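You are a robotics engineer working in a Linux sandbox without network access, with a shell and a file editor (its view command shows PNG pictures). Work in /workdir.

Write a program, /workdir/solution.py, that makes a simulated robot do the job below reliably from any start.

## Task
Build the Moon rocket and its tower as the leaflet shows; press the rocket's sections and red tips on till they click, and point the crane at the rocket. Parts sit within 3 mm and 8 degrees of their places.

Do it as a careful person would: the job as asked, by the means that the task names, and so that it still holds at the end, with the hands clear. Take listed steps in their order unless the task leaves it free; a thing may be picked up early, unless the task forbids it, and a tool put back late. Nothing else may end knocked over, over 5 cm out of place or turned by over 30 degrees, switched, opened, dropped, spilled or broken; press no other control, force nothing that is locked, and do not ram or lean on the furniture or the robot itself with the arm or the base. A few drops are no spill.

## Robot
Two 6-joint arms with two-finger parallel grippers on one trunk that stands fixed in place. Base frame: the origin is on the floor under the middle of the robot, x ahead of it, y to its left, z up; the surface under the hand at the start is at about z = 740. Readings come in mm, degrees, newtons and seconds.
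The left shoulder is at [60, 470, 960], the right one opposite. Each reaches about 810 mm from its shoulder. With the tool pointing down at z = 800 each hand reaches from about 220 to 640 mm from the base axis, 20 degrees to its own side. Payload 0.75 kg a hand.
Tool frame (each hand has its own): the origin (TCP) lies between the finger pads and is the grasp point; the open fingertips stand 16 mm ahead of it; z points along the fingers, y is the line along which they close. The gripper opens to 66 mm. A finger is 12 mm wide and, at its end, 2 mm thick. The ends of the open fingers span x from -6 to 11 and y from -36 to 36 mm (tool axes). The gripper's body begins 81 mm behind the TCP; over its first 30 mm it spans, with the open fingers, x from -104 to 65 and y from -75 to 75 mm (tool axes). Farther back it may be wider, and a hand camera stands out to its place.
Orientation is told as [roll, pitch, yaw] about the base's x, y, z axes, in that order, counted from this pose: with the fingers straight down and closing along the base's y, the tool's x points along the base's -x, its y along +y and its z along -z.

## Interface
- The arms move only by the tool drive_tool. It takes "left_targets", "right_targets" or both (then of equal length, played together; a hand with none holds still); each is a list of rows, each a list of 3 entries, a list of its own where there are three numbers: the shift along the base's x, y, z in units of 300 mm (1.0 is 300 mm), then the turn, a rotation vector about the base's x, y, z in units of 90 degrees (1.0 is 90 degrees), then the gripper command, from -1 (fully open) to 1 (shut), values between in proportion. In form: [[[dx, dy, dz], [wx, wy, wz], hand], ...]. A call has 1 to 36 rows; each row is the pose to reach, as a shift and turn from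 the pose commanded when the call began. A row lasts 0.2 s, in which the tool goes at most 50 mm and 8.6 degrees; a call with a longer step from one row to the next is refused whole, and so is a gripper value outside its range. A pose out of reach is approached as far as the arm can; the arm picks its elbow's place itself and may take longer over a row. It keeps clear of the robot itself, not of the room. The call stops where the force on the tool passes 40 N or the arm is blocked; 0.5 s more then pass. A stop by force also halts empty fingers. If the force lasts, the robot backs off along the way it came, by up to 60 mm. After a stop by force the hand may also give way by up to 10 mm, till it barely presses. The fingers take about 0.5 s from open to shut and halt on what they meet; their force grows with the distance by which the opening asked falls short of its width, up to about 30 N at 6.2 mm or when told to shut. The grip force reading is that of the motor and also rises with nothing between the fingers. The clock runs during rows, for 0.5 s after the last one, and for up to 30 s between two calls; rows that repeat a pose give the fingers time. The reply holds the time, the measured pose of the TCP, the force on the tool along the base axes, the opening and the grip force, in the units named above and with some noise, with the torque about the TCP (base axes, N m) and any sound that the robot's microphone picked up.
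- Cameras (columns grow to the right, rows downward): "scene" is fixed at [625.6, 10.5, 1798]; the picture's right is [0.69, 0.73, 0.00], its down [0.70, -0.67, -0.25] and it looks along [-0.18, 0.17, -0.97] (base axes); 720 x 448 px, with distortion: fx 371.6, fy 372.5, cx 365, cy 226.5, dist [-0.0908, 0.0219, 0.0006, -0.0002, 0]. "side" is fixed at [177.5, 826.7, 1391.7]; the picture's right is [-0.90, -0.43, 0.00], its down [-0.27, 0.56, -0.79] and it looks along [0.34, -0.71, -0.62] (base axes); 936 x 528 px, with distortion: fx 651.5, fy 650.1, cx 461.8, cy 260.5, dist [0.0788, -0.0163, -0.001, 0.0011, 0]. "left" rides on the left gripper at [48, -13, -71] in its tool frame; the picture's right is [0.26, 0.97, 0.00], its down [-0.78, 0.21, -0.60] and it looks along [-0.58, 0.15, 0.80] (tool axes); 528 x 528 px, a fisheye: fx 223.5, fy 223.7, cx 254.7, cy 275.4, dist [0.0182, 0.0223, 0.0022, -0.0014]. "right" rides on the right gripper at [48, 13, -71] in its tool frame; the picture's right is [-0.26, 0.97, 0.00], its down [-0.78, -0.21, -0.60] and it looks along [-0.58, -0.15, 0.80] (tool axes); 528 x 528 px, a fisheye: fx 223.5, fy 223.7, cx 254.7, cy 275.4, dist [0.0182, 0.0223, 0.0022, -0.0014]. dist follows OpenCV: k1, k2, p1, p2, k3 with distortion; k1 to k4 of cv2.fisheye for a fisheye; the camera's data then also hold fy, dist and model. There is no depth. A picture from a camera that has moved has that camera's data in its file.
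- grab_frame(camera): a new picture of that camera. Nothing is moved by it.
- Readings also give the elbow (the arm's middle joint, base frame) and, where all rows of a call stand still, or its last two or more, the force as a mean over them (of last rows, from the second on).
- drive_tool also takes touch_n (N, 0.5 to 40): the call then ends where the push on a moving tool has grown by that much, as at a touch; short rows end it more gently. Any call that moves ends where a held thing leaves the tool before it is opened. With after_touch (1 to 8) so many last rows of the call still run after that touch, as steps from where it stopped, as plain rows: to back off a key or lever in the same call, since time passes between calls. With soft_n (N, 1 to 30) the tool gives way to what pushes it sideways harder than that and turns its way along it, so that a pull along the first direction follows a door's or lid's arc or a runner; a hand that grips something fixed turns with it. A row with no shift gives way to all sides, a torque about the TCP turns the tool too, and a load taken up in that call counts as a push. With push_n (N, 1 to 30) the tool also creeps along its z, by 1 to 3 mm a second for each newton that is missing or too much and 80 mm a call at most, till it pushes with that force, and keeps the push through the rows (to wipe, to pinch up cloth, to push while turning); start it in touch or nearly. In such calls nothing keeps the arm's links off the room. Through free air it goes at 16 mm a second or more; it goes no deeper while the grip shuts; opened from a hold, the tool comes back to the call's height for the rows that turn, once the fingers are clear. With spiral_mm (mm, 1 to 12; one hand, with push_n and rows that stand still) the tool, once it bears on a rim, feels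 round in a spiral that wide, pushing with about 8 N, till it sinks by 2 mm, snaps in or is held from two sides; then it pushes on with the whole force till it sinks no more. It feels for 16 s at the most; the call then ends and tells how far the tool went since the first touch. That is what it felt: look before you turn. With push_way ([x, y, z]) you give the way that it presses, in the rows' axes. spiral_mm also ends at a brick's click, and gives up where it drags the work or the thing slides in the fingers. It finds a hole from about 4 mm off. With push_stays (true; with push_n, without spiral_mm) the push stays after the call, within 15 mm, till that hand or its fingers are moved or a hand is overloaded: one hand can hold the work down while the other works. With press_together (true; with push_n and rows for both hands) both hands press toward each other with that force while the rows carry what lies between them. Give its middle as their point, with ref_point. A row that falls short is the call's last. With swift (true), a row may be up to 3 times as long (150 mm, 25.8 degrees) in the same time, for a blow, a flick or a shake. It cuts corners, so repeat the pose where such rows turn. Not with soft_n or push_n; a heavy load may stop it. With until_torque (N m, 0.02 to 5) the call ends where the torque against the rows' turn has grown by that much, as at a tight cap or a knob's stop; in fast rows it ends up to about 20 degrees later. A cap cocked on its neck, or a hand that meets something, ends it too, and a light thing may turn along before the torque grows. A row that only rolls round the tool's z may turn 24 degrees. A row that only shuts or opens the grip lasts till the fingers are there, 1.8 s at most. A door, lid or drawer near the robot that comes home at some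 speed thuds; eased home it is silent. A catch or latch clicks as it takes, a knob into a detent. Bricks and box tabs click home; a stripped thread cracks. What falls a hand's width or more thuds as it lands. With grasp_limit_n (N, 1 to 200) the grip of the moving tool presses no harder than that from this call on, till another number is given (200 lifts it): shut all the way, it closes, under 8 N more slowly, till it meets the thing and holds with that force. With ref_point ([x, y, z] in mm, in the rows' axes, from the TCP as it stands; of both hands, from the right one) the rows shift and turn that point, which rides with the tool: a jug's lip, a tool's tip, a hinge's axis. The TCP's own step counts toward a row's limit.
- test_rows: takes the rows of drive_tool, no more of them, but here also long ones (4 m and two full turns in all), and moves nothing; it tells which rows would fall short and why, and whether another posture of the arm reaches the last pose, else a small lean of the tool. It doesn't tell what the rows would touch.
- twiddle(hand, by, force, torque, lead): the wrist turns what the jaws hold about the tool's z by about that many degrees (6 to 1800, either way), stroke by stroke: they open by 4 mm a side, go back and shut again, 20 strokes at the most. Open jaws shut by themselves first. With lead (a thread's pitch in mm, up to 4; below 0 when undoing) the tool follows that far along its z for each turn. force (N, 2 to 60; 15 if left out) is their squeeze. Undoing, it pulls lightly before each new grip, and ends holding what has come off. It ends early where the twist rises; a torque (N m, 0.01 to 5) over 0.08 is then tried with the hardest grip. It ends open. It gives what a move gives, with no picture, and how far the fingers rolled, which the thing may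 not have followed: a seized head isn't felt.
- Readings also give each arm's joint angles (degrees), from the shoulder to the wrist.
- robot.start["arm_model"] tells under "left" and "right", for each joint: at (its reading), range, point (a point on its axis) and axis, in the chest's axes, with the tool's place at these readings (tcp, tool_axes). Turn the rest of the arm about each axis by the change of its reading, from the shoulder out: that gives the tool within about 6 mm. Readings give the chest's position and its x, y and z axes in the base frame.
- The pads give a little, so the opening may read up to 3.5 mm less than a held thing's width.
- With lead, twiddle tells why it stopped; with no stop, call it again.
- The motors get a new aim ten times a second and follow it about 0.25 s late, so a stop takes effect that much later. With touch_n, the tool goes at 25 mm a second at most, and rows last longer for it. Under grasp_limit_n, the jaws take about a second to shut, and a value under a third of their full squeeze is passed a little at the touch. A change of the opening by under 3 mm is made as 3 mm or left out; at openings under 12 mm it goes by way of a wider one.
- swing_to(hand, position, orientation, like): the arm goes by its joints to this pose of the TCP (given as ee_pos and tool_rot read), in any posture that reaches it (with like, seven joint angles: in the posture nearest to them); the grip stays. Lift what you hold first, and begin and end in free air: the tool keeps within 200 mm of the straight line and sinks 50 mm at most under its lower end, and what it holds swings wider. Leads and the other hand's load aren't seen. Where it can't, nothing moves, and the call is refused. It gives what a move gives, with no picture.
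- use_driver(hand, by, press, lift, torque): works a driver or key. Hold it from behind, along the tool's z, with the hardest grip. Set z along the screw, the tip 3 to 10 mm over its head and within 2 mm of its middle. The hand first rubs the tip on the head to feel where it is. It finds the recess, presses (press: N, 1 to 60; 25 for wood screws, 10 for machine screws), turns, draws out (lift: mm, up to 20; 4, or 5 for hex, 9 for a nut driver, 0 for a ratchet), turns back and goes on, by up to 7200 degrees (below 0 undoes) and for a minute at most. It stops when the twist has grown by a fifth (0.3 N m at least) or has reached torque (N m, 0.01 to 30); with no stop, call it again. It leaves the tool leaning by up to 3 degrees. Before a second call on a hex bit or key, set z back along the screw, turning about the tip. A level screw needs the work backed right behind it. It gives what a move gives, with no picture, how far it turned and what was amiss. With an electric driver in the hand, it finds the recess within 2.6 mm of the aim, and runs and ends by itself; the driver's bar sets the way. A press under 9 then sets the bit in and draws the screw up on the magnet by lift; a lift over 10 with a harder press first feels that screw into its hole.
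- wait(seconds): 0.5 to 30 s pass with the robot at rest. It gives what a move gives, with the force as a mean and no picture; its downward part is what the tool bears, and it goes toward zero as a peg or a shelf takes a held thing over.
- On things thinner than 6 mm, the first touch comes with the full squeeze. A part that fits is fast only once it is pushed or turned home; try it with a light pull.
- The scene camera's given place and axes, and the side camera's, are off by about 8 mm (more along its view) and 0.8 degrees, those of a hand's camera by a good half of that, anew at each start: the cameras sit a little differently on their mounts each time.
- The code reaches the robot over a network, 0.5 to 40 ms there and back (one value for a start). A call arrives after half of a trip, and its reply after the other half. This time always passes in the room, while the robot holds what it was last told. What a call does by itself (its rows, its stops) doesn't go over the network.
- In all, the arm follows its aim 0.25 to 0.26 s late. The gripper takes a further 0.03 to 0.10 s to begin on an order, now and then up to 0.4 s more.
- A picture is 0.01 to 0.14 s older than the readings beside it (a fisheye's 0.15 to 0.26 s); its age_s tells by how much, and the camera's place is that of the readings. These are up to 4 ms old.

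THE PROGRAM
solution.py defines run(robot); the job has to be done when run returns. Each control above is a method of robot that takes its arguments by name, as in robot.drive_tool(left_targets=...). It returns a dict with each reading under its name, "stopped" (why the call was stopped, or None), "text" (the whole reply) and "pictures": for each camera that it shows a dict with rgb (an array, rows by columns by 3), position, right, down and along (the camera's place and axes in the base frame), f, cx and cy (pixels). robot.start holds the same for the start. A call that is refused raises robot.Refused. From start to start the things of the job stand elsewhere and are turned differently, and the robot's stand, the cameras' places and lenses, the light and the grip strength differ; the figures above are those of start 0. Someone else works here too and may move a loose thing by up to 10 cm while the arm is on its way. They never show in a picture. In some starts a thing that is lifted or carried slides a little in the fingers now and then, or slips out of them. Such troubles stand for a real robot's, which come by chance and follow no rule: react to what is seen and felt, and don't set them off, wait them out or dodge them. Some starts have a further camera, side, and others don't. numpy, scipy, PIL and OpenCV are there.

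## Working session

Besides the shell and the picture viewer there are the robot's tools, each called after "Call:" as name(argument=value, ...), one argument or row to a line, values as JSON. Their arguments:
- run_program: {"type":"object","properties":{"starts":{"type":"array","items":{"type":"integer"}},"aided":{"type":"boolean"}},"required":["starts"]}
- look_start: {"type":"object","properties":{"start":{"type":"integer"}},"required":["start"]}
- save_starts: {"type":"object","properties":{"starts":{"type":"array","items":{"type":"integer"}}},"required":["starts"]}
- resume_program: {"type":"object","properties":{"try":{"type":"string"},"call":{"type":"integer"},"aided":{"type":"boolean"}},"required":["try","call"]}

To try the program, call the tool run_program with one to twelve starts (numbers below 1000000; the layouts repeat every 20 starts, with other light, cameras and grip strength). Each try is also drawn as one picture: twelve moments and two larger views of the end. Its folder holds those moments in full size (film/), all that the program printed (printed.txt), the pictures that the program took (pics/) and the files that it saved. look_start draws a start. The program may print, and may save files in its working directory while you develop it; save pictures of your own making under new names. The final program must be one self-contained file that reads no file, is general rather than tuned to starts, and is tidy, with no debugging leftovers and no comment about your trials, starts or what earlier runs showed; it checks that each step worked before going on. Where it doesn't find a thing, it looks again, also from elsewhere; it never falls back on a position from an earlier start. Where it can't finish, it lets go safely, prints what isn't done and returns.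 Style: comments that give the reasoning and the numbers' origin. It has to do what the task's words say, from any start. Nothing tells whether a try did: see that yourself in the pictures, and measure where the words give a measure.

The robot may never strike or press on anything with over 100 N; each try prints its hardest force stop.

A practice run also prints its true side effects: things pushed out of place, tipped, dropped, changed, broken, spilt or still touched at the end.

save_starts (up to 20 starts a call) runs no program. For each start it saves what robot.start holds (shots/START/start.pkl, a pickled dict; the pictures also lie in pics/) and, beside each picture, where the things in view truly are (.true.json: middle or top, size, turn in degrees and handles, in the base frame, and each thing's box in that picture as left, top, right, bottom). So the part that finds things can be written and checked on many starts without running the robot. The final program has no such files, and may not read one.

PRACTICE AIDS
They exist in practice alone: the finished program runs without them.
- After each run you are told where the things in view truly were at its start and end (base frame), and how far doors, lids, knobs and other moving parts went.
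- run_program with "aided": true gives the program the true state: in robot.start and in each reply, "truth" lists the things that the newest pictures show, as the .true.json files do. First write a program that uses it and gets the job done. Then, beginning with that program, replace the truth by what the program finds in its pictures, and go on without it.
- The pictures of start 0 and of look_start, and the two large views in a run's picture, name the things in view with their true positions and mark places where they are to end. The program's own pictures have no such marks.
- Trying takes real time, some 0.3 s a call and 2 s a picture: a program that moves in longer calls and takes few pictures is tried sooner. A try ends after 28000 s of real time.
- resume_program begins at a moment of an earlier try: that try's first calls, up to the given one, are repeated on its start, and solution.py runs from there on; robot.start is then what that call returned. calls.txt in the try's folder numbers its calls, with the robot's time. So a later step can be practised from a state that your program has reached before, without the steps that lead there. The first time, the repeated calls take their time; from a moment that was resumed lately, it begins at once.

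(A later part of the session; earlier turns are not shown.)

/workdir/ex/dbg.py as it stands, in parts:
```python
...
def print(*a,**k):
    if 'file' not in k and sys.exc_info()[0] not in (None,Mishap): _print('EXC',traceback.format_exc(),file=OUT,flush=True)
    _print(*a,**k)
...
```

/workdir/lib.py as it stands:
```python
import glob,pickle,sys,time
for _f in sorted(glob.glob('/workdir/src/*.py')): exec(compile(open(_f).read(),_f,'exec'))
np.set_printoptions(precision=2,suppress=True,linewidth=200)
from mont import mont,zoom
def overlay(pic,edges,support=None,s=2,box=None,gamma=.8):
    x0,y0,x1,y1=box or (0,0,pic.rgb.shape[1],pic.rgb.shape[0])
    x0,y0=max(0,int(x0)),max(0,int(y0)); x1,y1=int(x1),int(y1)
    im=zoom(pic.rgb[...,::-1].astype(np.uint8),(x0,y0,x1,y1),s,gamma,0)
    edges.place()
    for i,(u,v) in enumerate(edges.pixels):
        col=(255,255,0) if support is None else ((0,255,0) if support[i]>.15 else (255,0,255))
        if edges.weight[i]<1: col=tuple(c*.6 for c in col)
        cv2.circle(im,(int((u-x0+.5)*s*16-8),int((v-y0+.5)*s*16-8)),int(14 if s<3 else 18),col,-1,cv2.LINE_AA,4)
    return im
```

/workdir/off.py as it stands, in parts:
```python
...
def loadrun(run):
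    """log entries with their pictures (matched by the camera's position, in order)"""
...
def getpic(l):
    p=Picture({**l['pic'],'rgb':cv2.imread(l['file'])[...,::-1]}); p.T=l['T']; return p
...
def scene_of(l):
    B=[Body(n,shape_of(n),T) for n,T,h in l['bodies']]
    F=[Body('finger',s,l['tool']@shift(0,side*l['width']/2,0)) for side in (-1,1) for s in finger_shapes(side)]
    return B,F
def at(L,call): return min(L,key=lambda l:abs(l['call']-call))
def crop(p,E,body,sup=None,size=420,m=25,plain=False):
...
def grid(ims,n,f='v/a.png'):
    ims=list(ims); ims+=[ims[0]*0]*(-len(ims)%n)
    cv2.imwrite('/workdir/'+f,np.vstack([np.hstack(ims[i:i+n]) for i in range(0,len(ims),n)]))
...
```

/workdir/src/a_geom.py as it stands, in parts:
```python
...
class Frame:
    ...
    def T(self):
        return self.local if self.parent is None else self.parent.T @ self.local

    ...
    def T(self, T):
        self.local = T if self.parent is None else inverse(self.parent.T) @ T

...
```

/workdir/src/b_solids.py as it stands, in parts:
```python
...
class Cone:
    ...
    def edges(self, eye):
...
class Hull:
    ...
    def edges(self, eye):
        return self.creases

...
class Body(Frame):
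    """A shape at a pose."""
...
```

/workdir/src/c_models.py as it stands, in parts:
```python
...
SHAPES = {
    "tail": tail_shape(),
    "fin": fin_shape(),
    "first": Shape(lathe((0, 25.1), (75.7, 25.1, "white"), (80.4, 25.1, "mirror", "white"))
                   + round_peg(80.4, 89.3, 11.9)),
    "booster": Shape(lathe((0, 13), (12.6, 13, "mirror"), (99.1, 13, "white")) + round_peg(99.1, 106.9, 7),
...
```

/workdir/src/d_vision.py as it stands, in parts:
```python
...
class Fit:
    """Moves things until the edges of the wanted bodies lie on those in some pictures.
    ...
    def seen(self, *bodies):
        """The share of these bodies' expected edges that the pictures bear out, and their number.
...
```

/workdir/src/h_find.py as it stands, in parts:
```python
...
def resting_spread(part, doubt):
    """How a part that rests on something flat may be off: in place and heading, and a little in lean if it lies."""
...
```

View /workdir/v/a.png

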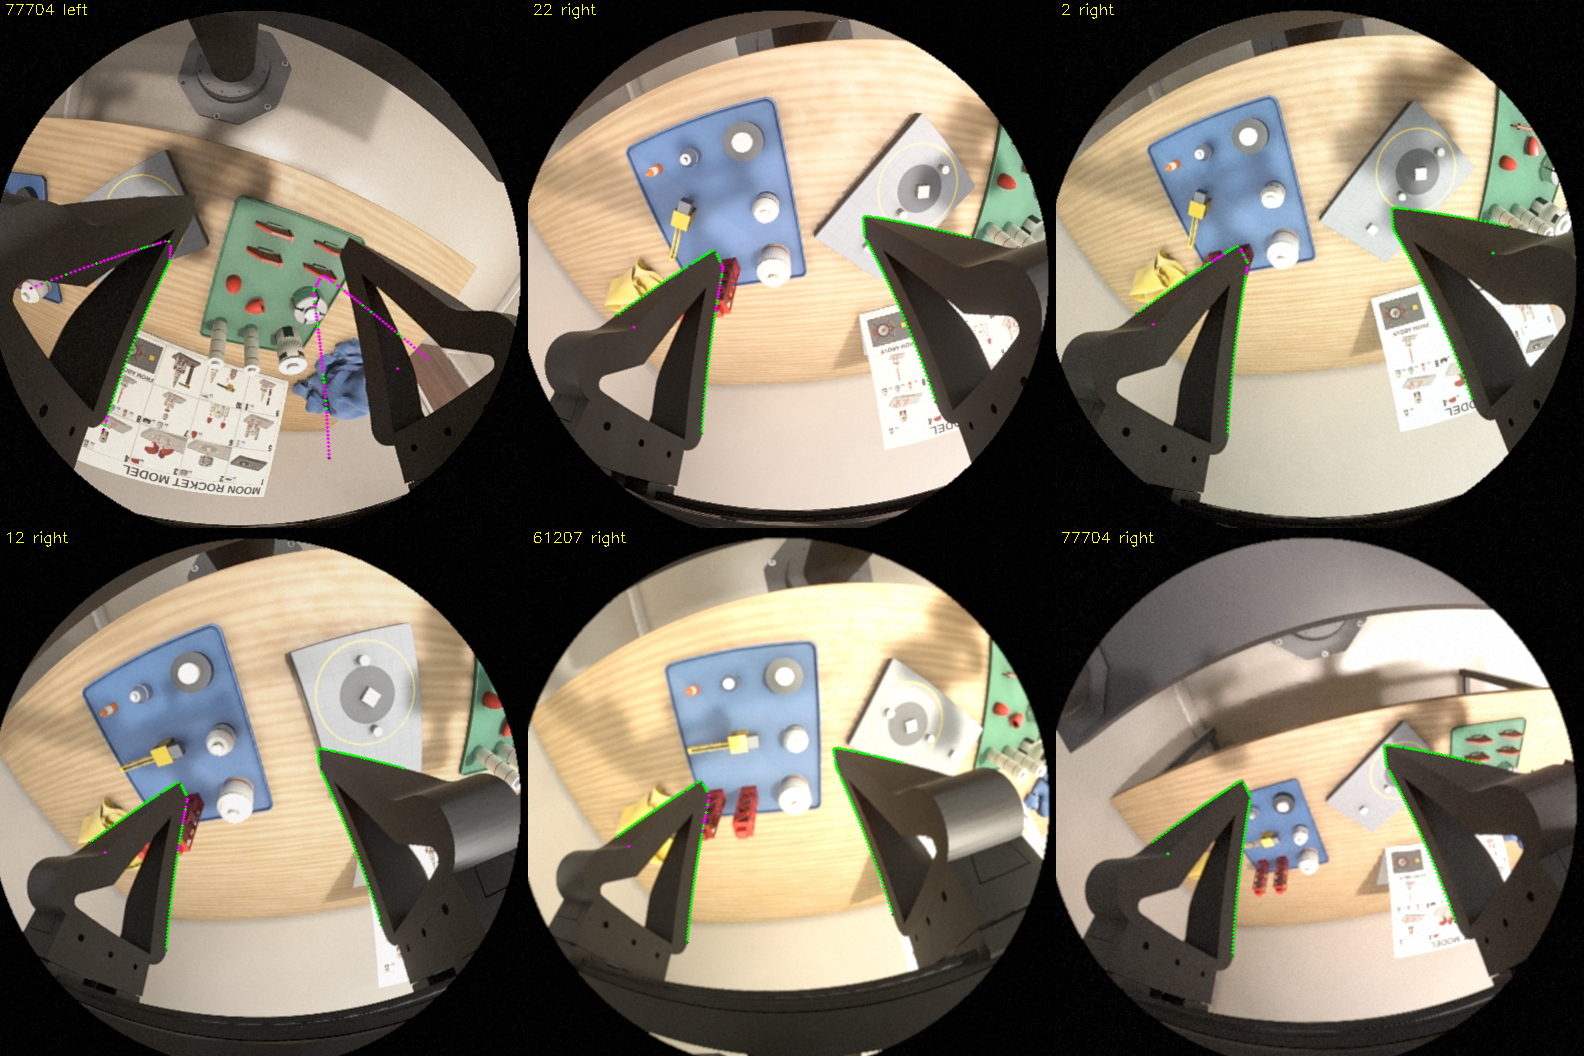

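```bash
cd /workdir && grep -nE "MISHAP|INJECT|EXC|PUT_AWAY|DRAW|MEND|SEARCH|TAKE|SET_DOWN" runs/048_start61207/log.txt | cut -c1-150; awk '/MISHAP something near the ring/{f=1} f&&/FIND/{print} /TAKE tower/{f=0}' runs/048_start61207/log.txt | cut -c1-110 | head -70
```

```text
58:  34    87  SEARCH
59:  34    87 TAKE tail [439. 295. 744.] lean 0 left tilt 34 grip [ 0.  0. 23.] to tail section
82:  54   127 TAKE fin [333. 189. 744.] lean 0 left tilt -24 grip [ 4.  0. 25.] to fin
105:  75   180 TAKE fin [374. 189. 744.] lean 2 left tilt 0 grip [ 4.  0. 25.] to [338.  -1. 740.]
115:  85   206  SET_DOWN
124:  94   233 TAKE fin [338.  -1. 740.] lean 0 right tilt 0 grip [ 4.  0. 25.] to fin
151: 120   292 TAKE fin [372. 286. 744.] lean 0 left tilt 0 grip [ 4.  0. 25.] to [337.  -3. 740.]
162: 130   311  SET_DOWN
172: 140   341 TAKE fin [339.  -4. 740.] lean 0 right tilt 0 grip [ 4.  0. 25.] to fin
201: 168   402 TAKE fin [328. 284. 744.] lean 0 left tilt 0 grip [ 4.  0. 25.] to [383.  46. 740.]
211: 177   419  SET_DOWN
222: 186   447 TAKE fin [384.  45. 740.] lean 0 right tilt 24 grip [10.  0. 22.] to fin
247: 210   508 TAKE first [533. 293. 744.] lean 0 left tilt 34 grip [ 0.  0. 60.] to first stage
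291: 249   580 TAKE booster [532. 162. 744.] lean 0 left tilt 34 grip [ 0.  0. 80.] to booster
314: 269   619 TAKE booster [534. 219. 744.] lean 0 left tilt 12 grip [ 0.  0. 80.] to [324. -13. 740.]
324: 278   637  SET_DOWN
333: 287   663 TAKE booster [325. -12. 740.] lean 0 right tilt 0 grip [ 0.  0. 80.] to booster
360: 312   716 TAKE tip [470. 211. 761.] lean 108 left tilt -62 grip [ 0.  0. 13.] to red tip
401: 349   784 TAKE tip [440. 155. 744.] lean 0 left tilt 0 grip [ 0.  0. 13.] to [327. -14. 740.]
412: 359   806  SET_DOWN
421: 368   832 TAKE tip [327. -14. 740.] lean 0 right tilt 0 grip [ 0.  0. 13.] to red tip
467: 410   903 TAKE ring [ 364. -241.  744.] lean 0 right tilt 12 grip [ 0.  0. 14.] to black ring
473: 412       MISHAP something near the ring has been moved
474: 412   909  SEARCH
642: 534  1349 TAKE ring [ 364. -243.  744.] lean 0 right tilt 12 grip [ 0.  0. 14.] to black ring
690: 577  1419 TAKE second [ 548. -261.  744.] lean 0 right tilt 24 grip [ 0.  0. 34.] to second stage
732: 614  1481 TAKE third [ 456. -244.  744.] lean 0 right tilt 24 grip [ 0.  0. 21.] to third stage
775: 652       MISHAP the capsule can't be brought to its place by either hand
776: 652  1548  SEARCH
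950: 778  1957 TAKE capsule [ 358. -315.  744.] lean 0 right tilt 24 grip [ 0.  0. 15.] to capsule
956: 781       MISHAP something near the capsule has been moved
957: 781  1967  SEARCH
968: 789  1990 TAKE capsule [ 355. -314.  744.] lean 0 right tilt 24 grip [ 0.  0. 15.] to capsule
1016: 827  2060 TAKE escape [ 355. -374.  744.] lean 0 right tilt -34 grip [ 0.  0. 14.] to escape tower
1065: 872  2137 TAKE tower [ 541. -392.  744.] lean 0 right tilt 12 grip [ 0.  0. 80.] to [322.  36. 740.]
1075: 882  2162  SET_DOWN
1085: 893  2197 TAKE tower [320.  36. 740.] lean 0 left tilt -34 grip [ 0.  0. 80.] to lower tower section
1110: 917  2262 TAKE tower [ 539. -337.  744.] lean 0 right tilt 0 grip [ 0.  0. 80.] to [ 323. -121.  740.]
1120: 926  2278  SET_DOWN
1129: 936  2311 TAKE tower [ 323. -119.  740.] lean 0 left tilt 34 grip [ 0.  0. 80.] to upper tower section
1155: 961  2368 TAKE crane [ 442. -326.  744.] lean 0 right tilt 43 grip [-19.   0.  21.] to crane
           FIND capsule 0.41 [ 229. -267.  750.] yaw -80 lean 82 views 4 cpu 2.3
           FIND capsule 0.44 [ 222. -270.  755.] yaw 107 lean 100 views 4 cpu 2.3
           FIND capsule 0.42 [ 196. -205.  762.] yaw 86 lean 129 views 4 cpu 2.3
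           FIND capsule 0.36 [ 196. -202.  752.] yaw -98 lean 88 views 4 cpu 2.3
           FIND capsule 0.00 views 4 cpu 2.2
           FIND capsule 0.00 views 4 cpu 2.5
           FIND capsule 0.38 [ 227. -378.  751.] yaw -78 lean 87 views 4 cpu 2.3
           FIND capsule 0.34 [ 227. -378.  746.] yaw -81 lean 69 views 4 cpu 2.2
           FIND capsule 0.23 [ 450. -195.  750.] yaw 179 lean 84 views 4 cpu 2.2
           FIND capsule 0.23 [ 450. -195.  750.] yaw 179 lean 84 views 4 cpu 2.1
           FIND capsule 0.31 [ 435. -355.  756.] yaw -30 lean 90 views 4 cpu 1.9
           FIND capsule 0.50 [ 441. -332.  757.] yaw 79 lean 92 views 4 cpu 2.1
           FIND capsule 0.46 [ 458. -113.  782.] yaw 21 lean 123 views 4 cpu 2.4
           FIND capsule 0.49 [ 461. -113.  777.] yaw 18 lean 107 views 4 cpu 2.2
           FIND capsule 0.31 [210. -42. 760.] yaw 104 lean 122 views 4 cpu 2.4
           FIND capsule 0.30 [210. -42. 761.] yaw 104 lean 123 views 4 cpu 2.3
           FIND capsule 0.50 [ 461. -115.  774.] yaw -144 lean 88 views 4 cpu 2.3
           FIND capsule 0.52 [ 461. -115.  774.] yaw 172 lean 89 views 4 cpu 2.4
           FIND capsule 0.46 [ 446. -130.  772.] yaw 165 lean 85 views 4 cpu 2.7
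           FIND capsule 0.48 [ 449. -116.  781.] yaw -9 lean 111 views 4 cpu 2.5
           FIND capsule 0.14 [373. 350. 740.] yaw 9 lean 0 views 4 cpu 2.4
           FIND capsule 0.10 [372. 349. 740.] yaw 1 lean 0 views 4 cpu 2.4
           FIND capsule 0.43 [202. 206. 756.] yaw -68 lean 104 views 4 cpu 2.3
           FIND capsule 0.44 [195. 207. 752.] yaw 35 lean 89 views 4 cpu 2.4
           FIND capsule 0.19 [643. 276. 761.] yaw 96 lean 124 views 4 cpu 2.3
           FIND capsule 0.22 [640. 280. 763.] yaw 101 lean 133 views 4 cpu 2.3
           FIND capsule 0.46 [231. 351. 751.] yaw 120 lean 83 views 4 cpu 2.4
           FIND capsule 0.42 [230. 349. 750.] yaw 118 lean 80 views 4 cpu 2.4
           FIND capsule 0.38 [582. 466. 756.] yaw -86 lean 105 views 4 cpu 2.2
           FIND capsule 0.40 [597. 500. 751.] yaw -65 lean 84 views 4 cpu 2.4
           FIND capsule 0.48 [ 455. -117.  781.] yaw -9 lean 116 views 4 cpu 2.0
           FIND capsule 0.42 [ 455. -120.  780.] yaw -12 lean 114 views 4 cpu 1.9
           FIND capsule 0.57 [ 457. -114.  777.] yaw 0 lean 99 views 4 cpu 2.3
           FIND capsule 0.53 [ 456. -114.  777.] yaw -2 lean 100 views 4 cpu 2.3
           FIND capsule 0.41 [720.  31. 740.] yaw 3 lean 0 views 4 cpu 2.3
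           FIND capsule 0.44 [ 445. -131.  771.] yaw 151 lean 79 views 4 cpu 2.4
           FIND capsule 0.20 [ 455. -361.  763.] yaw -56 lean 116 views 4 cpu 2.4
           FIND capsule 0.15 [ 456. -341.  756.] yaw -4 lean 91 views 4 cpu 2.3
           FIND capsule 0.32 [212. -42. 762.] yaw 102 lean 127 views 4 cpu 2.2
           FIND capsule 0.31 [207. -27. 755.] yaw 111 lean 100 views 4 cpu 2.1
           FIND capsule 0.38 [ 192. -208.  753.] yaw 105 lean 93 views 4 cpu 2.2
           FIND capsule 0.34 [ 193. -208.  753.] yaw 115 lean 92 views 4 cpu 2.2
           FIND capsule 0.57 [ 356. -316.  744.] yaw -6 lean 0 views 4 cpu 2.1
           FIND capsule 0.59 [ 356. -316.  744.] yaw 1 lean 0 views 4 cpu 2.1
           FIND capsule 0.35 [ 220. -268.  753.] yaw 126 lean 94 views 4 cpu 2.0
           FIND capsule 0.43 [ 227. -268.  752.] yaw -43 lean 88 views 4 cpu 2.0
           FIND capsule 0.14 [360. 350. 753.] yaw -175 lean 91 views 4 cpu 2.1
           FIND capsule 0.22 [361. 354. 750.] yaw 30 lean 83 views 4 cpu 1.9
           FIND capsule 0.20 [645. 281. 761.] yaw 89 lean 123 views 4 cpu 2.0
           FIND capsule 0.22 [643. 280. 763.] yaw 93 lean 130 views 4 cpu 2.0
           FIND capsule 0.41 [ 443. -334.  754.] yaw -90 lean 80 views 4 cpu 1.9
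           FIND capsule 0.34 [ 445. -339.  755.] yaw -71 lean 87 views 4 cpu 2.0
           FIND capsule 0.38 [196. 206. 752.] yaw 160 lean 89 views 4 cpu 1.9
           FIND capsule 0.42 [200. 203. 753.] yaw -110 lean 91 views 4 cpu 1.9
           FIND capsule 0.41 [ 228. -367.  750.] yaw -95 lean 81 views 4 cpu 2.0
           FIND capsule 0.43 [ 221. -379.  754.] yaw 124 lean 98 views 4 cpu 2.1
           FIND capsule 0.32 [599. 492. 754.] yaw 89 lean 95 views 4 cpu 2.1
           FIND capsule 0.56 [530. 448. 760.] yaw 114 lean 119 views 4 cpu 2.1
           FIND capsule 0.27 [228. 591. 753.] yaw 99 lean 92 views 4 cpu 2.1
           FIND capsule 0.26 [228. 591. 753.] yaw 102 lean 92 views 4 cpu 2.1
           FIND crane 0.80 [ 440. -325.  744.] yaw -96 lean 0 views 4 cpu 2.0
```

```bash
cd /workdir && sed -n 45,140p src/a_geom.py; sed -n 1,50p src/b_solids.py; grep -n "def cast" -A28 src/b_solids.py
```

```text
def turn(axis, angle):
    return pose(axes=rotation(np.eye(3)["xyz".index(axis)] * np.radians(angle)))


def upright(x, y, z, yaw=0.0):
    return shift(x, y, z) @ turn("z", yaw)


def inverse(T):
    return pose(-T[:3, :3].T @ T[:3, 3], T[:3, :3].T)


def apply(T, points):
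    return np.asarray(points, float) @ T[:3, :3].T + T[:3, 3]


def nudge(T, step):
    """Shifts a pose by step[:3] and turns it about its origin by step[3:] (radians, outer axes)."""
    return pose(T[:3, 3] + step[:3], rotation(step[3:]) @ T[:3, :3])


def gap(T, U):
    """The step that nudges T onto U."""
    return np.r_[U[:3, 3] - T[:3, 3], rotation_vector(U[:3, :3] @ T[:3, :3].T)]


def norm(v):
    return np.linalg.norm(v, axis=-1)


def unit(v):
    return v / (norm(v)[..., None] + 1e-12)


def bearing(v):
    return np.degrees(np.arctan2(v[1], v[0]))


def yaw_of(T):
    return bearing(T[:2, 0])


def lean_of(T):
    return np.degrees(np.arccos(np.clip(T[2, 2], -1, 1)))


def lies(body):
    return lean_of(body.T) > 30


def wrap(angle, period=360.0):
    return (angle + period / 2) % period - period / 2


def spread(x=0.0, y=0.0, z=0.0, roll=0.0, pitch=0.0, yaw=0.0):
    """Standard deviations (mm, degrees) as a matrix whose columns are the free steps of a pose."""
    sigma = np.r_[x, y, z, np.radians([roll, pitch, yaw])]
    return np.diag(sigma)[:, sigma > 0]


def spread_about(pivot, T, *sigmas):
    """The spread of a pose T that may shift along and turn about the axes of another pose."""
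    steps = np.kron(np.eye(2), pivot[:3, :3]) @ spread(*sigmas)
    steps[:3] += np.cross(steps[3:].T, T[:3, 3] - pivot[:3, 3]).T
    return steps


class Frame:
    """Something with a pose T, which may ride on a parent."""

    def __init__(self, T, parent=None):
        self.parent = parent
        self.T = T

    @property
    def T(self):
        return self.local if self.parent is None else self.parent.T @ self.local

    @T.setter
    def T(self, T):
        self.local = T if self.parent is None else inverse(self.parent.T) @ T

    def attach(self, parent):
        T = self.T
        self.parent = parent
        self.T = T

    def rides(self, other):
        return self is other or (self.parent is not None and self.parent.rides(other))
# ------------------------------------------------------------------ solids
# Things are modelled as convex solids. Rays cast at them tell which edges a
# camera sees and what colours lie on both sides of each edge.

# Typical colours (RGB) in the pictures, and how far a picture may differ from them: red plastic is
# glossy, bare metal mirrors its surroundings, and past the table anything may be behind an edge.
PAINTS = {
    "wood": (215, 183, 138, 1.3), "green": (110, 145, 112, 1), "blue": (92, 122, 165, 1),
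    "grey": (152, 155, 152, 1), "slate": (92, 91, 88, 1.3), "white": (220, 216, 195, 1),
    "black": (45, 44, 42, 2), "red": (165, 62, 46, 2), "orange": (200, 112, 50, 1.5),
    "yellow": (220, 188, 72, 1.3), "steel": (190, 190, 185, 1.5), "mirror": (120, 120, 115, 3),
    "hand": (32, 29, 24, 1.5), "slot": (60, 65, 60, 2), "lattice": (110, 52, 46, 2),
    "unknown": (170, 160, 145, 3),
}
PAINT = {name: index for index, name in enumerate(PAINTS)}
PAINT_LOG = np.log(np.array([paint[:3] for paint in PAINTS.values()]) + 6)
PAINT_SLACK = np.array([paint[3] for paint in PAINTS.values()], float)
# Highlights bleach a strong colour, so the stronger a hue is the more it varies.
HUE_SLACK = 0.1 * PAINT_SLACK + 0.45 * norm(PAINT_LOG - PAINT_LOG.mean(1, keepdims=True))
STEP, DARK_LINE, YELLOW_LINE = range(3)


def segment(a, b, spacing=1.5):
    """Points along a straight edge, with their tangents."""
    a, b = np.asarray(a, float), np.asarray(b, float)
    count = max(1, int(round(norm(b - a) / spacing)))
    along = (np.arange(count)[:, None] + 0.5) / count
    return a + along * (b - a), np.tile(unit(b - a), (count, 1))


def circle(x, y, z, radius, spacing=1.5):
    count = max(12, 4 * int(round(radius * np.pi / 2 / spacing)))
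    angle = (np.arange(count) + 0.5) * 2 * np.pi / count
    cos, sin = np.cos(angle), np.sin(angle)
    return np.c_[x + radius * cos, y + radius * sin, z + 0 * cos], np.c_[-sin, cos, 0 * cos]


class Cone:
    """An upright cylinder or cone frustum."""

    def __init__(self, z0, z1, r0, r1, paint, top=None, x=0.0, y=0.0):
        self.z0, self.z1, self.r0, self.r1 = z0, z1, r0, r1
        self.slope = (r1 - r0) / (z1 - z0)
        self.axis = np.array([x, y, 0.0])
        self.paint, self.top = PAINT[paint], PAINT[top or paint]
        self.creases = [circle(x, y, z0, r0), circle(x, y, z1, r1)]
        self.corners = np.vstack([points for points, _ in self.creases])

    def edges(self, eye):
        x, y, z = eye - self.axis
166:def cast(bodies, eye, rays):
167-    """For each ray the first thing met: distance, body index (-1: the table or beyond), normal, paint."""
168-    table = np.where(rays[:, 2] < -1e-3, (TABLE_Z - eye[2]) / np.minimum(rays[:, 2], -1e-3), 1e4)
169-    depth, index = table + 2, np.full(len(rays), -1)
170-    normal = np.tile((0.0, 0.0, 1.0), (len(rays), 1))
171-    paint = np.where(table < 450, PAINT["wood"], PAINT["unknown"])
172-    for i, body in enumerate(bodies):
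173-        T = body.T
174-        local_eye, axes, middle = apply(inverse(T), eye), T[:3, :3], apply(T, body.shape.middle) - eye
175-        near = np.flatnonzero(middle @ middle - np.maximum(rays @ middle, 0) ** 2 < body.shape.radius ** 2)
176-        local_rays = rays[near] @ axes
177-        for solid in body.shape.solids if len(near) else ():
178-            d, n, p = solid.hit(local_eye, local_rays)
179-            first = d < depth[near]
180-            at = near[first]
181-            depth[at], index[at], normal[at], paint[at] = d[first], i, n[first] @ axes.T, p[first]
182-    return depth, index, normal, paint
183-
184-
```

```bash
cd /workdir && export OMP_NUM_THREADS=1 && sed -n '465,490p' runs/048_start61207/log.txt | cut -c1-200; grep -n "FIND capsule" runs/048_start61207/log.txt | head -3; sed -n '776,792p;950,972p' runs/048_start61207/log.txt | cut -c1-200; python - <<'E'
from off import *
L=loadrun('048_start61207')
B=[T for n,T,h in at(L,412)['bodies'] if n=='capsule'][0]
ims=[]
for l in L:
    if 412<=l['call']<=421 or 653<=l['call']<=656:
        p=getpic(l); Bs,F=scene_of(l); p.fingers=F; b=Body('capsule',SHAPES['capsule'],B); Bs=[x for x in Bs if x.name!='capsule']+[b]
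        f=Fit([p],Bs,[b],{b:resting_spread(b,1.5)},reach=(8,3),guesses=100); print(l['call'],f.seen(b),b.T[:3,3])
        if f.edges: ims+=[crop(p,f.edges[0],b,f.support,260,20),crop(p,None,b,None,260,20)]
grid(ims,6)
E
```

```text
 409   903  CONFIRM
 410   903   look g 0.67/49 b 0.71/113 p 0.89/217 arm [ 0.6 -0.1  0.6] | tip 0.99/77 [ 0.5  0.3 -2.5 -1.2 -1.7 -0. ]  
 410   903 TAKE ring [ 364. -241.  744.] lean 0 right tilt 12 grip [ 0.  0. 14.] to black ring
 411   909  travel right [ 364. -241.  816.] [ 1.9  1.  -1.3] q [ 33.  19. 117.  15.  39. -63.] bias [ 0.  -0.   0.  -0.  -0.1  0. ]
 412   909     missed blue tray 0.16/135
 412   909   look g 0.95/90 p 0.61/183 arm [-1.5 -1.8 -0.3] | ring 0.86/145 [-1.8 -1.5  0.   0.   0.  -0. ]  
 412   909   look g 0.95/90 p 0.61/183 arm [-1.5 -1.8 -0.3] | ring 0.86/145 [-1.8 -1.5  0.   0.   0.  -0. ]  
 412   909     missed capsule 0.29/128
 412       MISHAP something near the ring has been moved
 412   909  SEARCH
 413   916  travel right [ 296. -347.  950.] [1.2 1.9 0.4] q [ 29. -19. 131.  -2.  57.   5.] bias [-0.  -0.   0.   0.   0.  -0.1]
 414   916   look b 0.86/147 p 0.64/17 arm [ 1.5  0.  -0.9]  
 415   920  travel right [ 296. -347.  925.] [-1.  -0.5 -0.2] q [ 34. -15. 134. -11.  55.  55.] bias [-0.1 -0.  -0.   0.1  0.  -0.3]
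 416   920   look b 0.87/175 p 0.48/122 arm [ 1.8  1.1 -0.6]  
 417   927  travel right [ 296. -347.  925.] [-2.8 -1.4  1.6] q [ 23. -15. 134.   7.  55. -46.] bias [ 0.   0.1 -0.1 -0.  -0.  -0.1]
 418   927   look g 0.95/63 b 0.84/204 p 0.80/147 arm [ 0.6 -0.3  0.2]  
 419   931  travel right [ 296. -347.  905.] [ 0.1  1.1 -0.4] q [ 29.  -2. 124.  -2.  68.   5.] bias [-0.1  0.1 -0.1 -0.   0.1 -0.1]
 420   931   look b 0.86/136 p 0.84/19 arm [ 1.1  0.4 -0.2]  
 420   931  ALIGN [0. 0. 0.] [-1.5  0.3  0.3]
           FIND capsule 0.41 [ 229. -267.  750.] yaw -80 lean 82 views 4 cpu 2.3
           FIND capsule 0.44 [ 222. -270.  755.] yaw 107 lean 100 views 4 cpu 2.3
 421   943  travel right [ 268. -286.  950.] [-0.4  0.8  0.6] q [ 43. -17. 130.  -2.  57.   5.] bias [-0.1  0.   0.   0.   0.1 -0.1]
 422   943   look g 0.98/14 b 0.95/162 p 0.67/112 arm [-1.9 -2.7  0.6]  
 423   948  travel right [ 268. -286.  925.] [ 0.8  1.2 -0.9] q [ 48. -12. 131. -11.  55.  55.] bias [-0.2  0.  -0.   0.2 -0.  -0.3]
 424   948   look g 1.00/13 b 0.96/146 p 0.54/47 arm [ 0.6  0.1 -0.5]  
 425   954  travel right [ 268. -286.  925.] [-0.   0.7  0.7] q [ 38. -12. 131.   6.  54. -44.] bias [-0.2  0.1 -0.1  0.2  0.1 -0.4]
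51:           FIND capsule 0.43 [ 470. -246.  755.] yaw 136 lean 86 views 12 cpu 5.1
57:           FIND capsule 0.78 [ 355. -312.  744.] yaw 4 lean 0 views 12 cpu 4.9
484:           FIND capsule 0.41 [ 229. -267.  750.] yaw -80 lean 82 views 4 cpu 2.3
 652  1548  SEARCH
 653  1555  travel right [ 408. -161.  950.] [ 1.3 -0.8  1.2] q [42. 18. 88. -2. 65.  4.] bias [ 0.   0.2 -0.2 -0.   0.2  0. ]
 654  1555   look g 0.89/37 b 0.89/217 p 0.80/244 arm [ 0.7 -0.7 -0.2]  
 655  1560  travel right [ 408. -161.  925.] [ 0.   0.7 -0.2] q [ 52.  15. 103. -34.  47.  74.] bias [ 0.   0.1 -0.2  0.1  0.3 -0.1]
 656  1560   look g 1.00/45 b 0.95/126 p 0.79/337 arm [ 0.6 -0.2 -0.2]  
 657  1568  travel right [ 408. -161.  925.] [-1.2  0.5  1. ] q [ 33.  15. 103.  30.  47. -63.] bias [ 0.   0.1 -0.2 -0.1  0.1  0.1]
 658  1568   look g 0.98/49 b 0.50/113 p 0.78/270 arm [ 0.1  0.4 -0.5]  
 659  1574  travel right [ 408. -161.  955.] [-1.   0.1 -0.3] q [43. 17. 88. -2. 65.  5.] bias [-0.   0.1 -0.2 -0.   0.2 -0. ]
 660  1574   look g 0.92/39 b 0.89/217 p 0.83/239 arm [ 0.6 -0.6  0.1]  
 660  1574  ALIGN [0. 0. 0.] [-1.7  1.3 -0.3]
           FIND capsule 0.48 [ 455. -117.  781.] yaw -9 lean 116 views 4 cpu 2.0
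           FIND capsule 0.42 [ 455. -120.  780.] yaw -12 lean 114 views 4 cpu 1.9
 661  1582  travel right [ 376. -136.  950.] [-2.   1.8 -0.4] q [48. 17. 90. -2. 64.  5.] bias [-0.1  0.1 -0.2 -0.1  0.1 -0.1]
 662  1582   look g 0.91/54 b 0.93/220 p 0.80/229 arm [-0.5 -0.2  0.1]  
 663  1586  travel right [410. -99. 975.] [ 0.8 -1.3 -0.5] q [50. 27. 69. -9. 77. 49.] bias [-0.   0.2 -0.5 -0.   0.4  0. ]
 664  1586   look g 0.98/80 b 0.92/162 p 0.93/167 arm [0.  0.5 0.3]  
 665  1592  travel right [410. -99. 975.] [ 0.9 -0.2 -0. ] q [ 45.  27.  68.   5.  78. -39.] bias [ 0.   0.1 -0.3 -0.1  0.3  0.1]
 778  1957 TAKE capsule [ 358. -315.  744.] lean 0 right tilt 24 grip [ 0.  0. 15.] to capsule
 780  1967  travel right [ 359. -315.  825.] [-0.4  0.9  0.6] q [  16.   19.  118.   27.   54. -121.] bias [-0.   0.1  0.   0.1 -0.1 -0.1]
 781  1967     missed blue tray 0.34/170
 781  1967   look g 0.89/36 p 0.71/49 arm [ 0.  -0.   0.6] | capsule 0.87/95 [-1.2 -0.   0.   0.   0.  -0. ]  
 781  1967   look g 0.89/36 p 0.71/49 arm [ 0.  -0.   0.6] | capsule 0.87/95 [-1.2 -0.   0.   0.   0.  -0. ]  
 781  1967     missed crane 0.26/189
 781       MISHAP something near the capsule has been moved
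 781  1967  SEARCH
 782  1975  travel right [ 371. -349.  950.] [-0.1 -0.1 -1.3] q [ 22.  -6. 119.  -1.  57.   4.] bias [ 0.1  0.1 -0.1 -0.1  0.1  0.2]
 783  1975   look g 1.00/13 b 0.65/222 p 0.86/100 arm [ 0.9  1.6 -0.5]  
 784  1980  travel right [ 371. -349.  925.] [-1.  -0.4  0.4] q [ 27.  -3. 121. -11.  55.  53.] bias [-0.   0.1 -0.1 -0.   0.1  0. ]
 785  1980   look b 0.69/229 p 0.73/116 arm [-0.5 -0.5  0.1]  
 786  1986  travel right [ 371. -349.  925.] [ 0.4 -0.7 -1.4] q [ 18.  -2. 120.   6.  55. -44.] bias [ 0.   0.  -0.1 -0.1  0.2  0.2]
 787  1986   look b 0.61/234 p 0.73/98 arm [-1.1 -0.6 -1.4]  
 788  1990  travel right [ 371. -349.  905.] [0.3 0.4 1.5] q [ 22.  10. 109.  -2.  72.   5.] bias [ 0.   0.2 -0.3 -0.1  0.3  0. ]
 789  1990   look b 0.49/215 arm [ 0.1 -0.5 -1.4]  
 789  1990  ALIGN [0. 0. 0.] [-1.  -0.3  0.1]
           FIND crane 0.80 [ 440. -325.  744.] yaw -96 lean 0 views 4 cpu 2.0
 789  1990 TAKE capsule [ 355. -314.  744.] lean 0 right tilt 24 grip [ 0.  0. 15.] to capsule
 790  2002  travel right [ 355. -315.  825.] [0.7 0.2 1.3] q [  16.   18.  119.   27.   54. -121.] bias [ 0.   0.  -0.1  0.1  0.1 -0.1]
 791  2002   look g 0.88/37 b 0.42/177 p 0.72/43 arm [ 0.5 -0.3  1. ] | capsule 0.90/97 [ 0.  -0.5  0.   0.   0.  -0. ]  
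 792  2004   move [0.  0.  0.2]  F [0.  0.1 1.7]
 793  2004     missed blue tray 0.34/165
412 (np.float64(0.2870478413068845), np.float64(128.55)) [ 356.62 -312.72  744.  ]
412 (np.float64(0.2870478413068845), np.float64(128.55)) [ 356.62 -312.72  744.  ]
414 (np.float64(0.9602888086642598), np.float64(41.550000000000004)) [ 357.19 -315.03  744.  ]
416 (np.float64(0.9173553719008263), np.float64(48.4)) [ 357.1  -314.81  744.  ]
418 (np.float64(0.9207507820646504), np.float64(47.95)) [ 356.42 -314.97  744.  ]
420 (np.float64(0.9074492099322797), np.float64(44.30000000000001)) [ 357.04 -314.71  744.  ]
654 (np.float64(0.8748201438848918), np.float64(34.75)) [ 356.94 -315.71  744.  ]
656 (np.float64(0.9550781249999998), np.float64(51.2)) [ 357.89 -315.96  744.  ]
```

View /workdir/v/a.png

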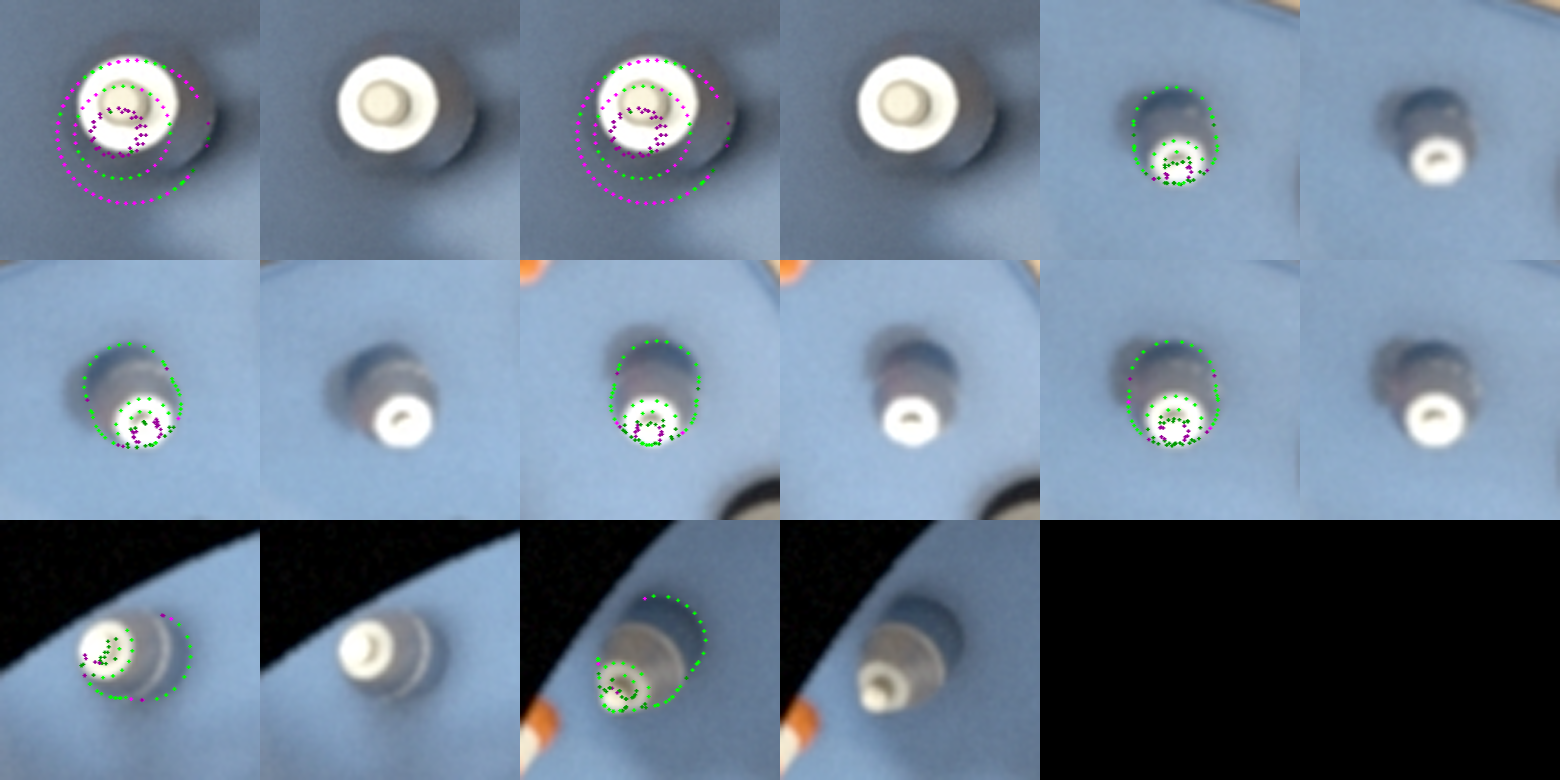

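Call:
save_starts(
  starts=[93,94,95,96,97,98,99,100,101,102,105,106,1009,2310,4511,7712,9913,12314,20015,45617],
)

```text
shots/93: start.pkl, pics/000_scene.true.json, pics/000_right.true.json, pics/000_left.true.json, pics/000_side.true.json
shots/94: start.pkl, pics/000_scene.true.json, pics/000_right.true.json, pics/000_left.true.json, pics/000_side.true.json
shots/95: start.pkl, pics/000_scene.true.json, pics/000_right.true.json, pics/000_left.true.json, pics/000_side.true.json
shots/96: start.pkl, pics/000_scene.true.json, pics/000_right.true.json, pics/000_left.true.json, pics/000_side.true.json
shots/97: start.pkl, pics/000_scene.true.json, pics/000_right.true.json, pics/000_left.true.json, pics/000_side.true.json
shots/98: start.pkl, pics/000_scene.true.json, pics/000_right.true.json, pics/000_left.true.json, pics/000_side.true.json
shots/99: start.pkl, pics/000_scene.true.json, pics/000_right.true.json, pics/000_left.true.json, pics/000_side.true.json
shots/100: start.pkl, pics/000_scene.true.json, pics/000_right.true.json, pics/000_left.true.json, pics/000_side.true.json
shots/101: start.pkl, pics/000_scene.true.json, pics/000_right.true.json, pics/000_left.true.json, pics/000_side.true.json
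shots/102: start.pkl, pics/000_scene.true.json, pics/000_right.true.json, pics/000_left.true.json, pics/000_side.true.json
shots/105: start.pkl, pics/000_scene.true.json, pics/000_right.true.json, pics/000_left.true.json, pics/000_side.true.json
shots/106: start.pkl, pics/000_scene.true.json, pics/000_right.true.json, pics/000_left.true.json, pics/000_side.true.json
shots/1009: start.pkl, pics/000_scene.true.json, pics/000_right.true.json, pics/000_left.true.json, pics/000_side.true.json
shots/2310: start.pkl, pics/000_scene.true.json, pics/000_right.true.json, pics/000_left.true.json, pics/000_side.true.json
shots/4511: start.pkl, pics/000_scene.true.json, pics/000_right.true.json, pics/000_left.true.json, pics/000_side.true.json
shots/7712: start.pkl, pics/000_scene.true.json, pics/000_right.true.json, pics/000_left.true.json, pics/000_side.true.json
shots/9913: start.pkl, pics/000_scene.true.json, pics/000_right.true.json, pics/000_left.true.json, pics/000_side.true.json
shots/12314: start.pkl, pics/000_scene.true.json, pics/000_right.true.json, pics/000_left.true.json, pics/000_side.true.json
shots/20015: start.pkl, pics/000_scene.true.json, pics/000_right.true.json, pics/000_left.true.json, pics/000_side.true.json
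shots/45617: start.pkl, pics/000_scene.true.json, pics/000_right.true.json, pics/000_left.true.json, pics/000_side.true.json
```

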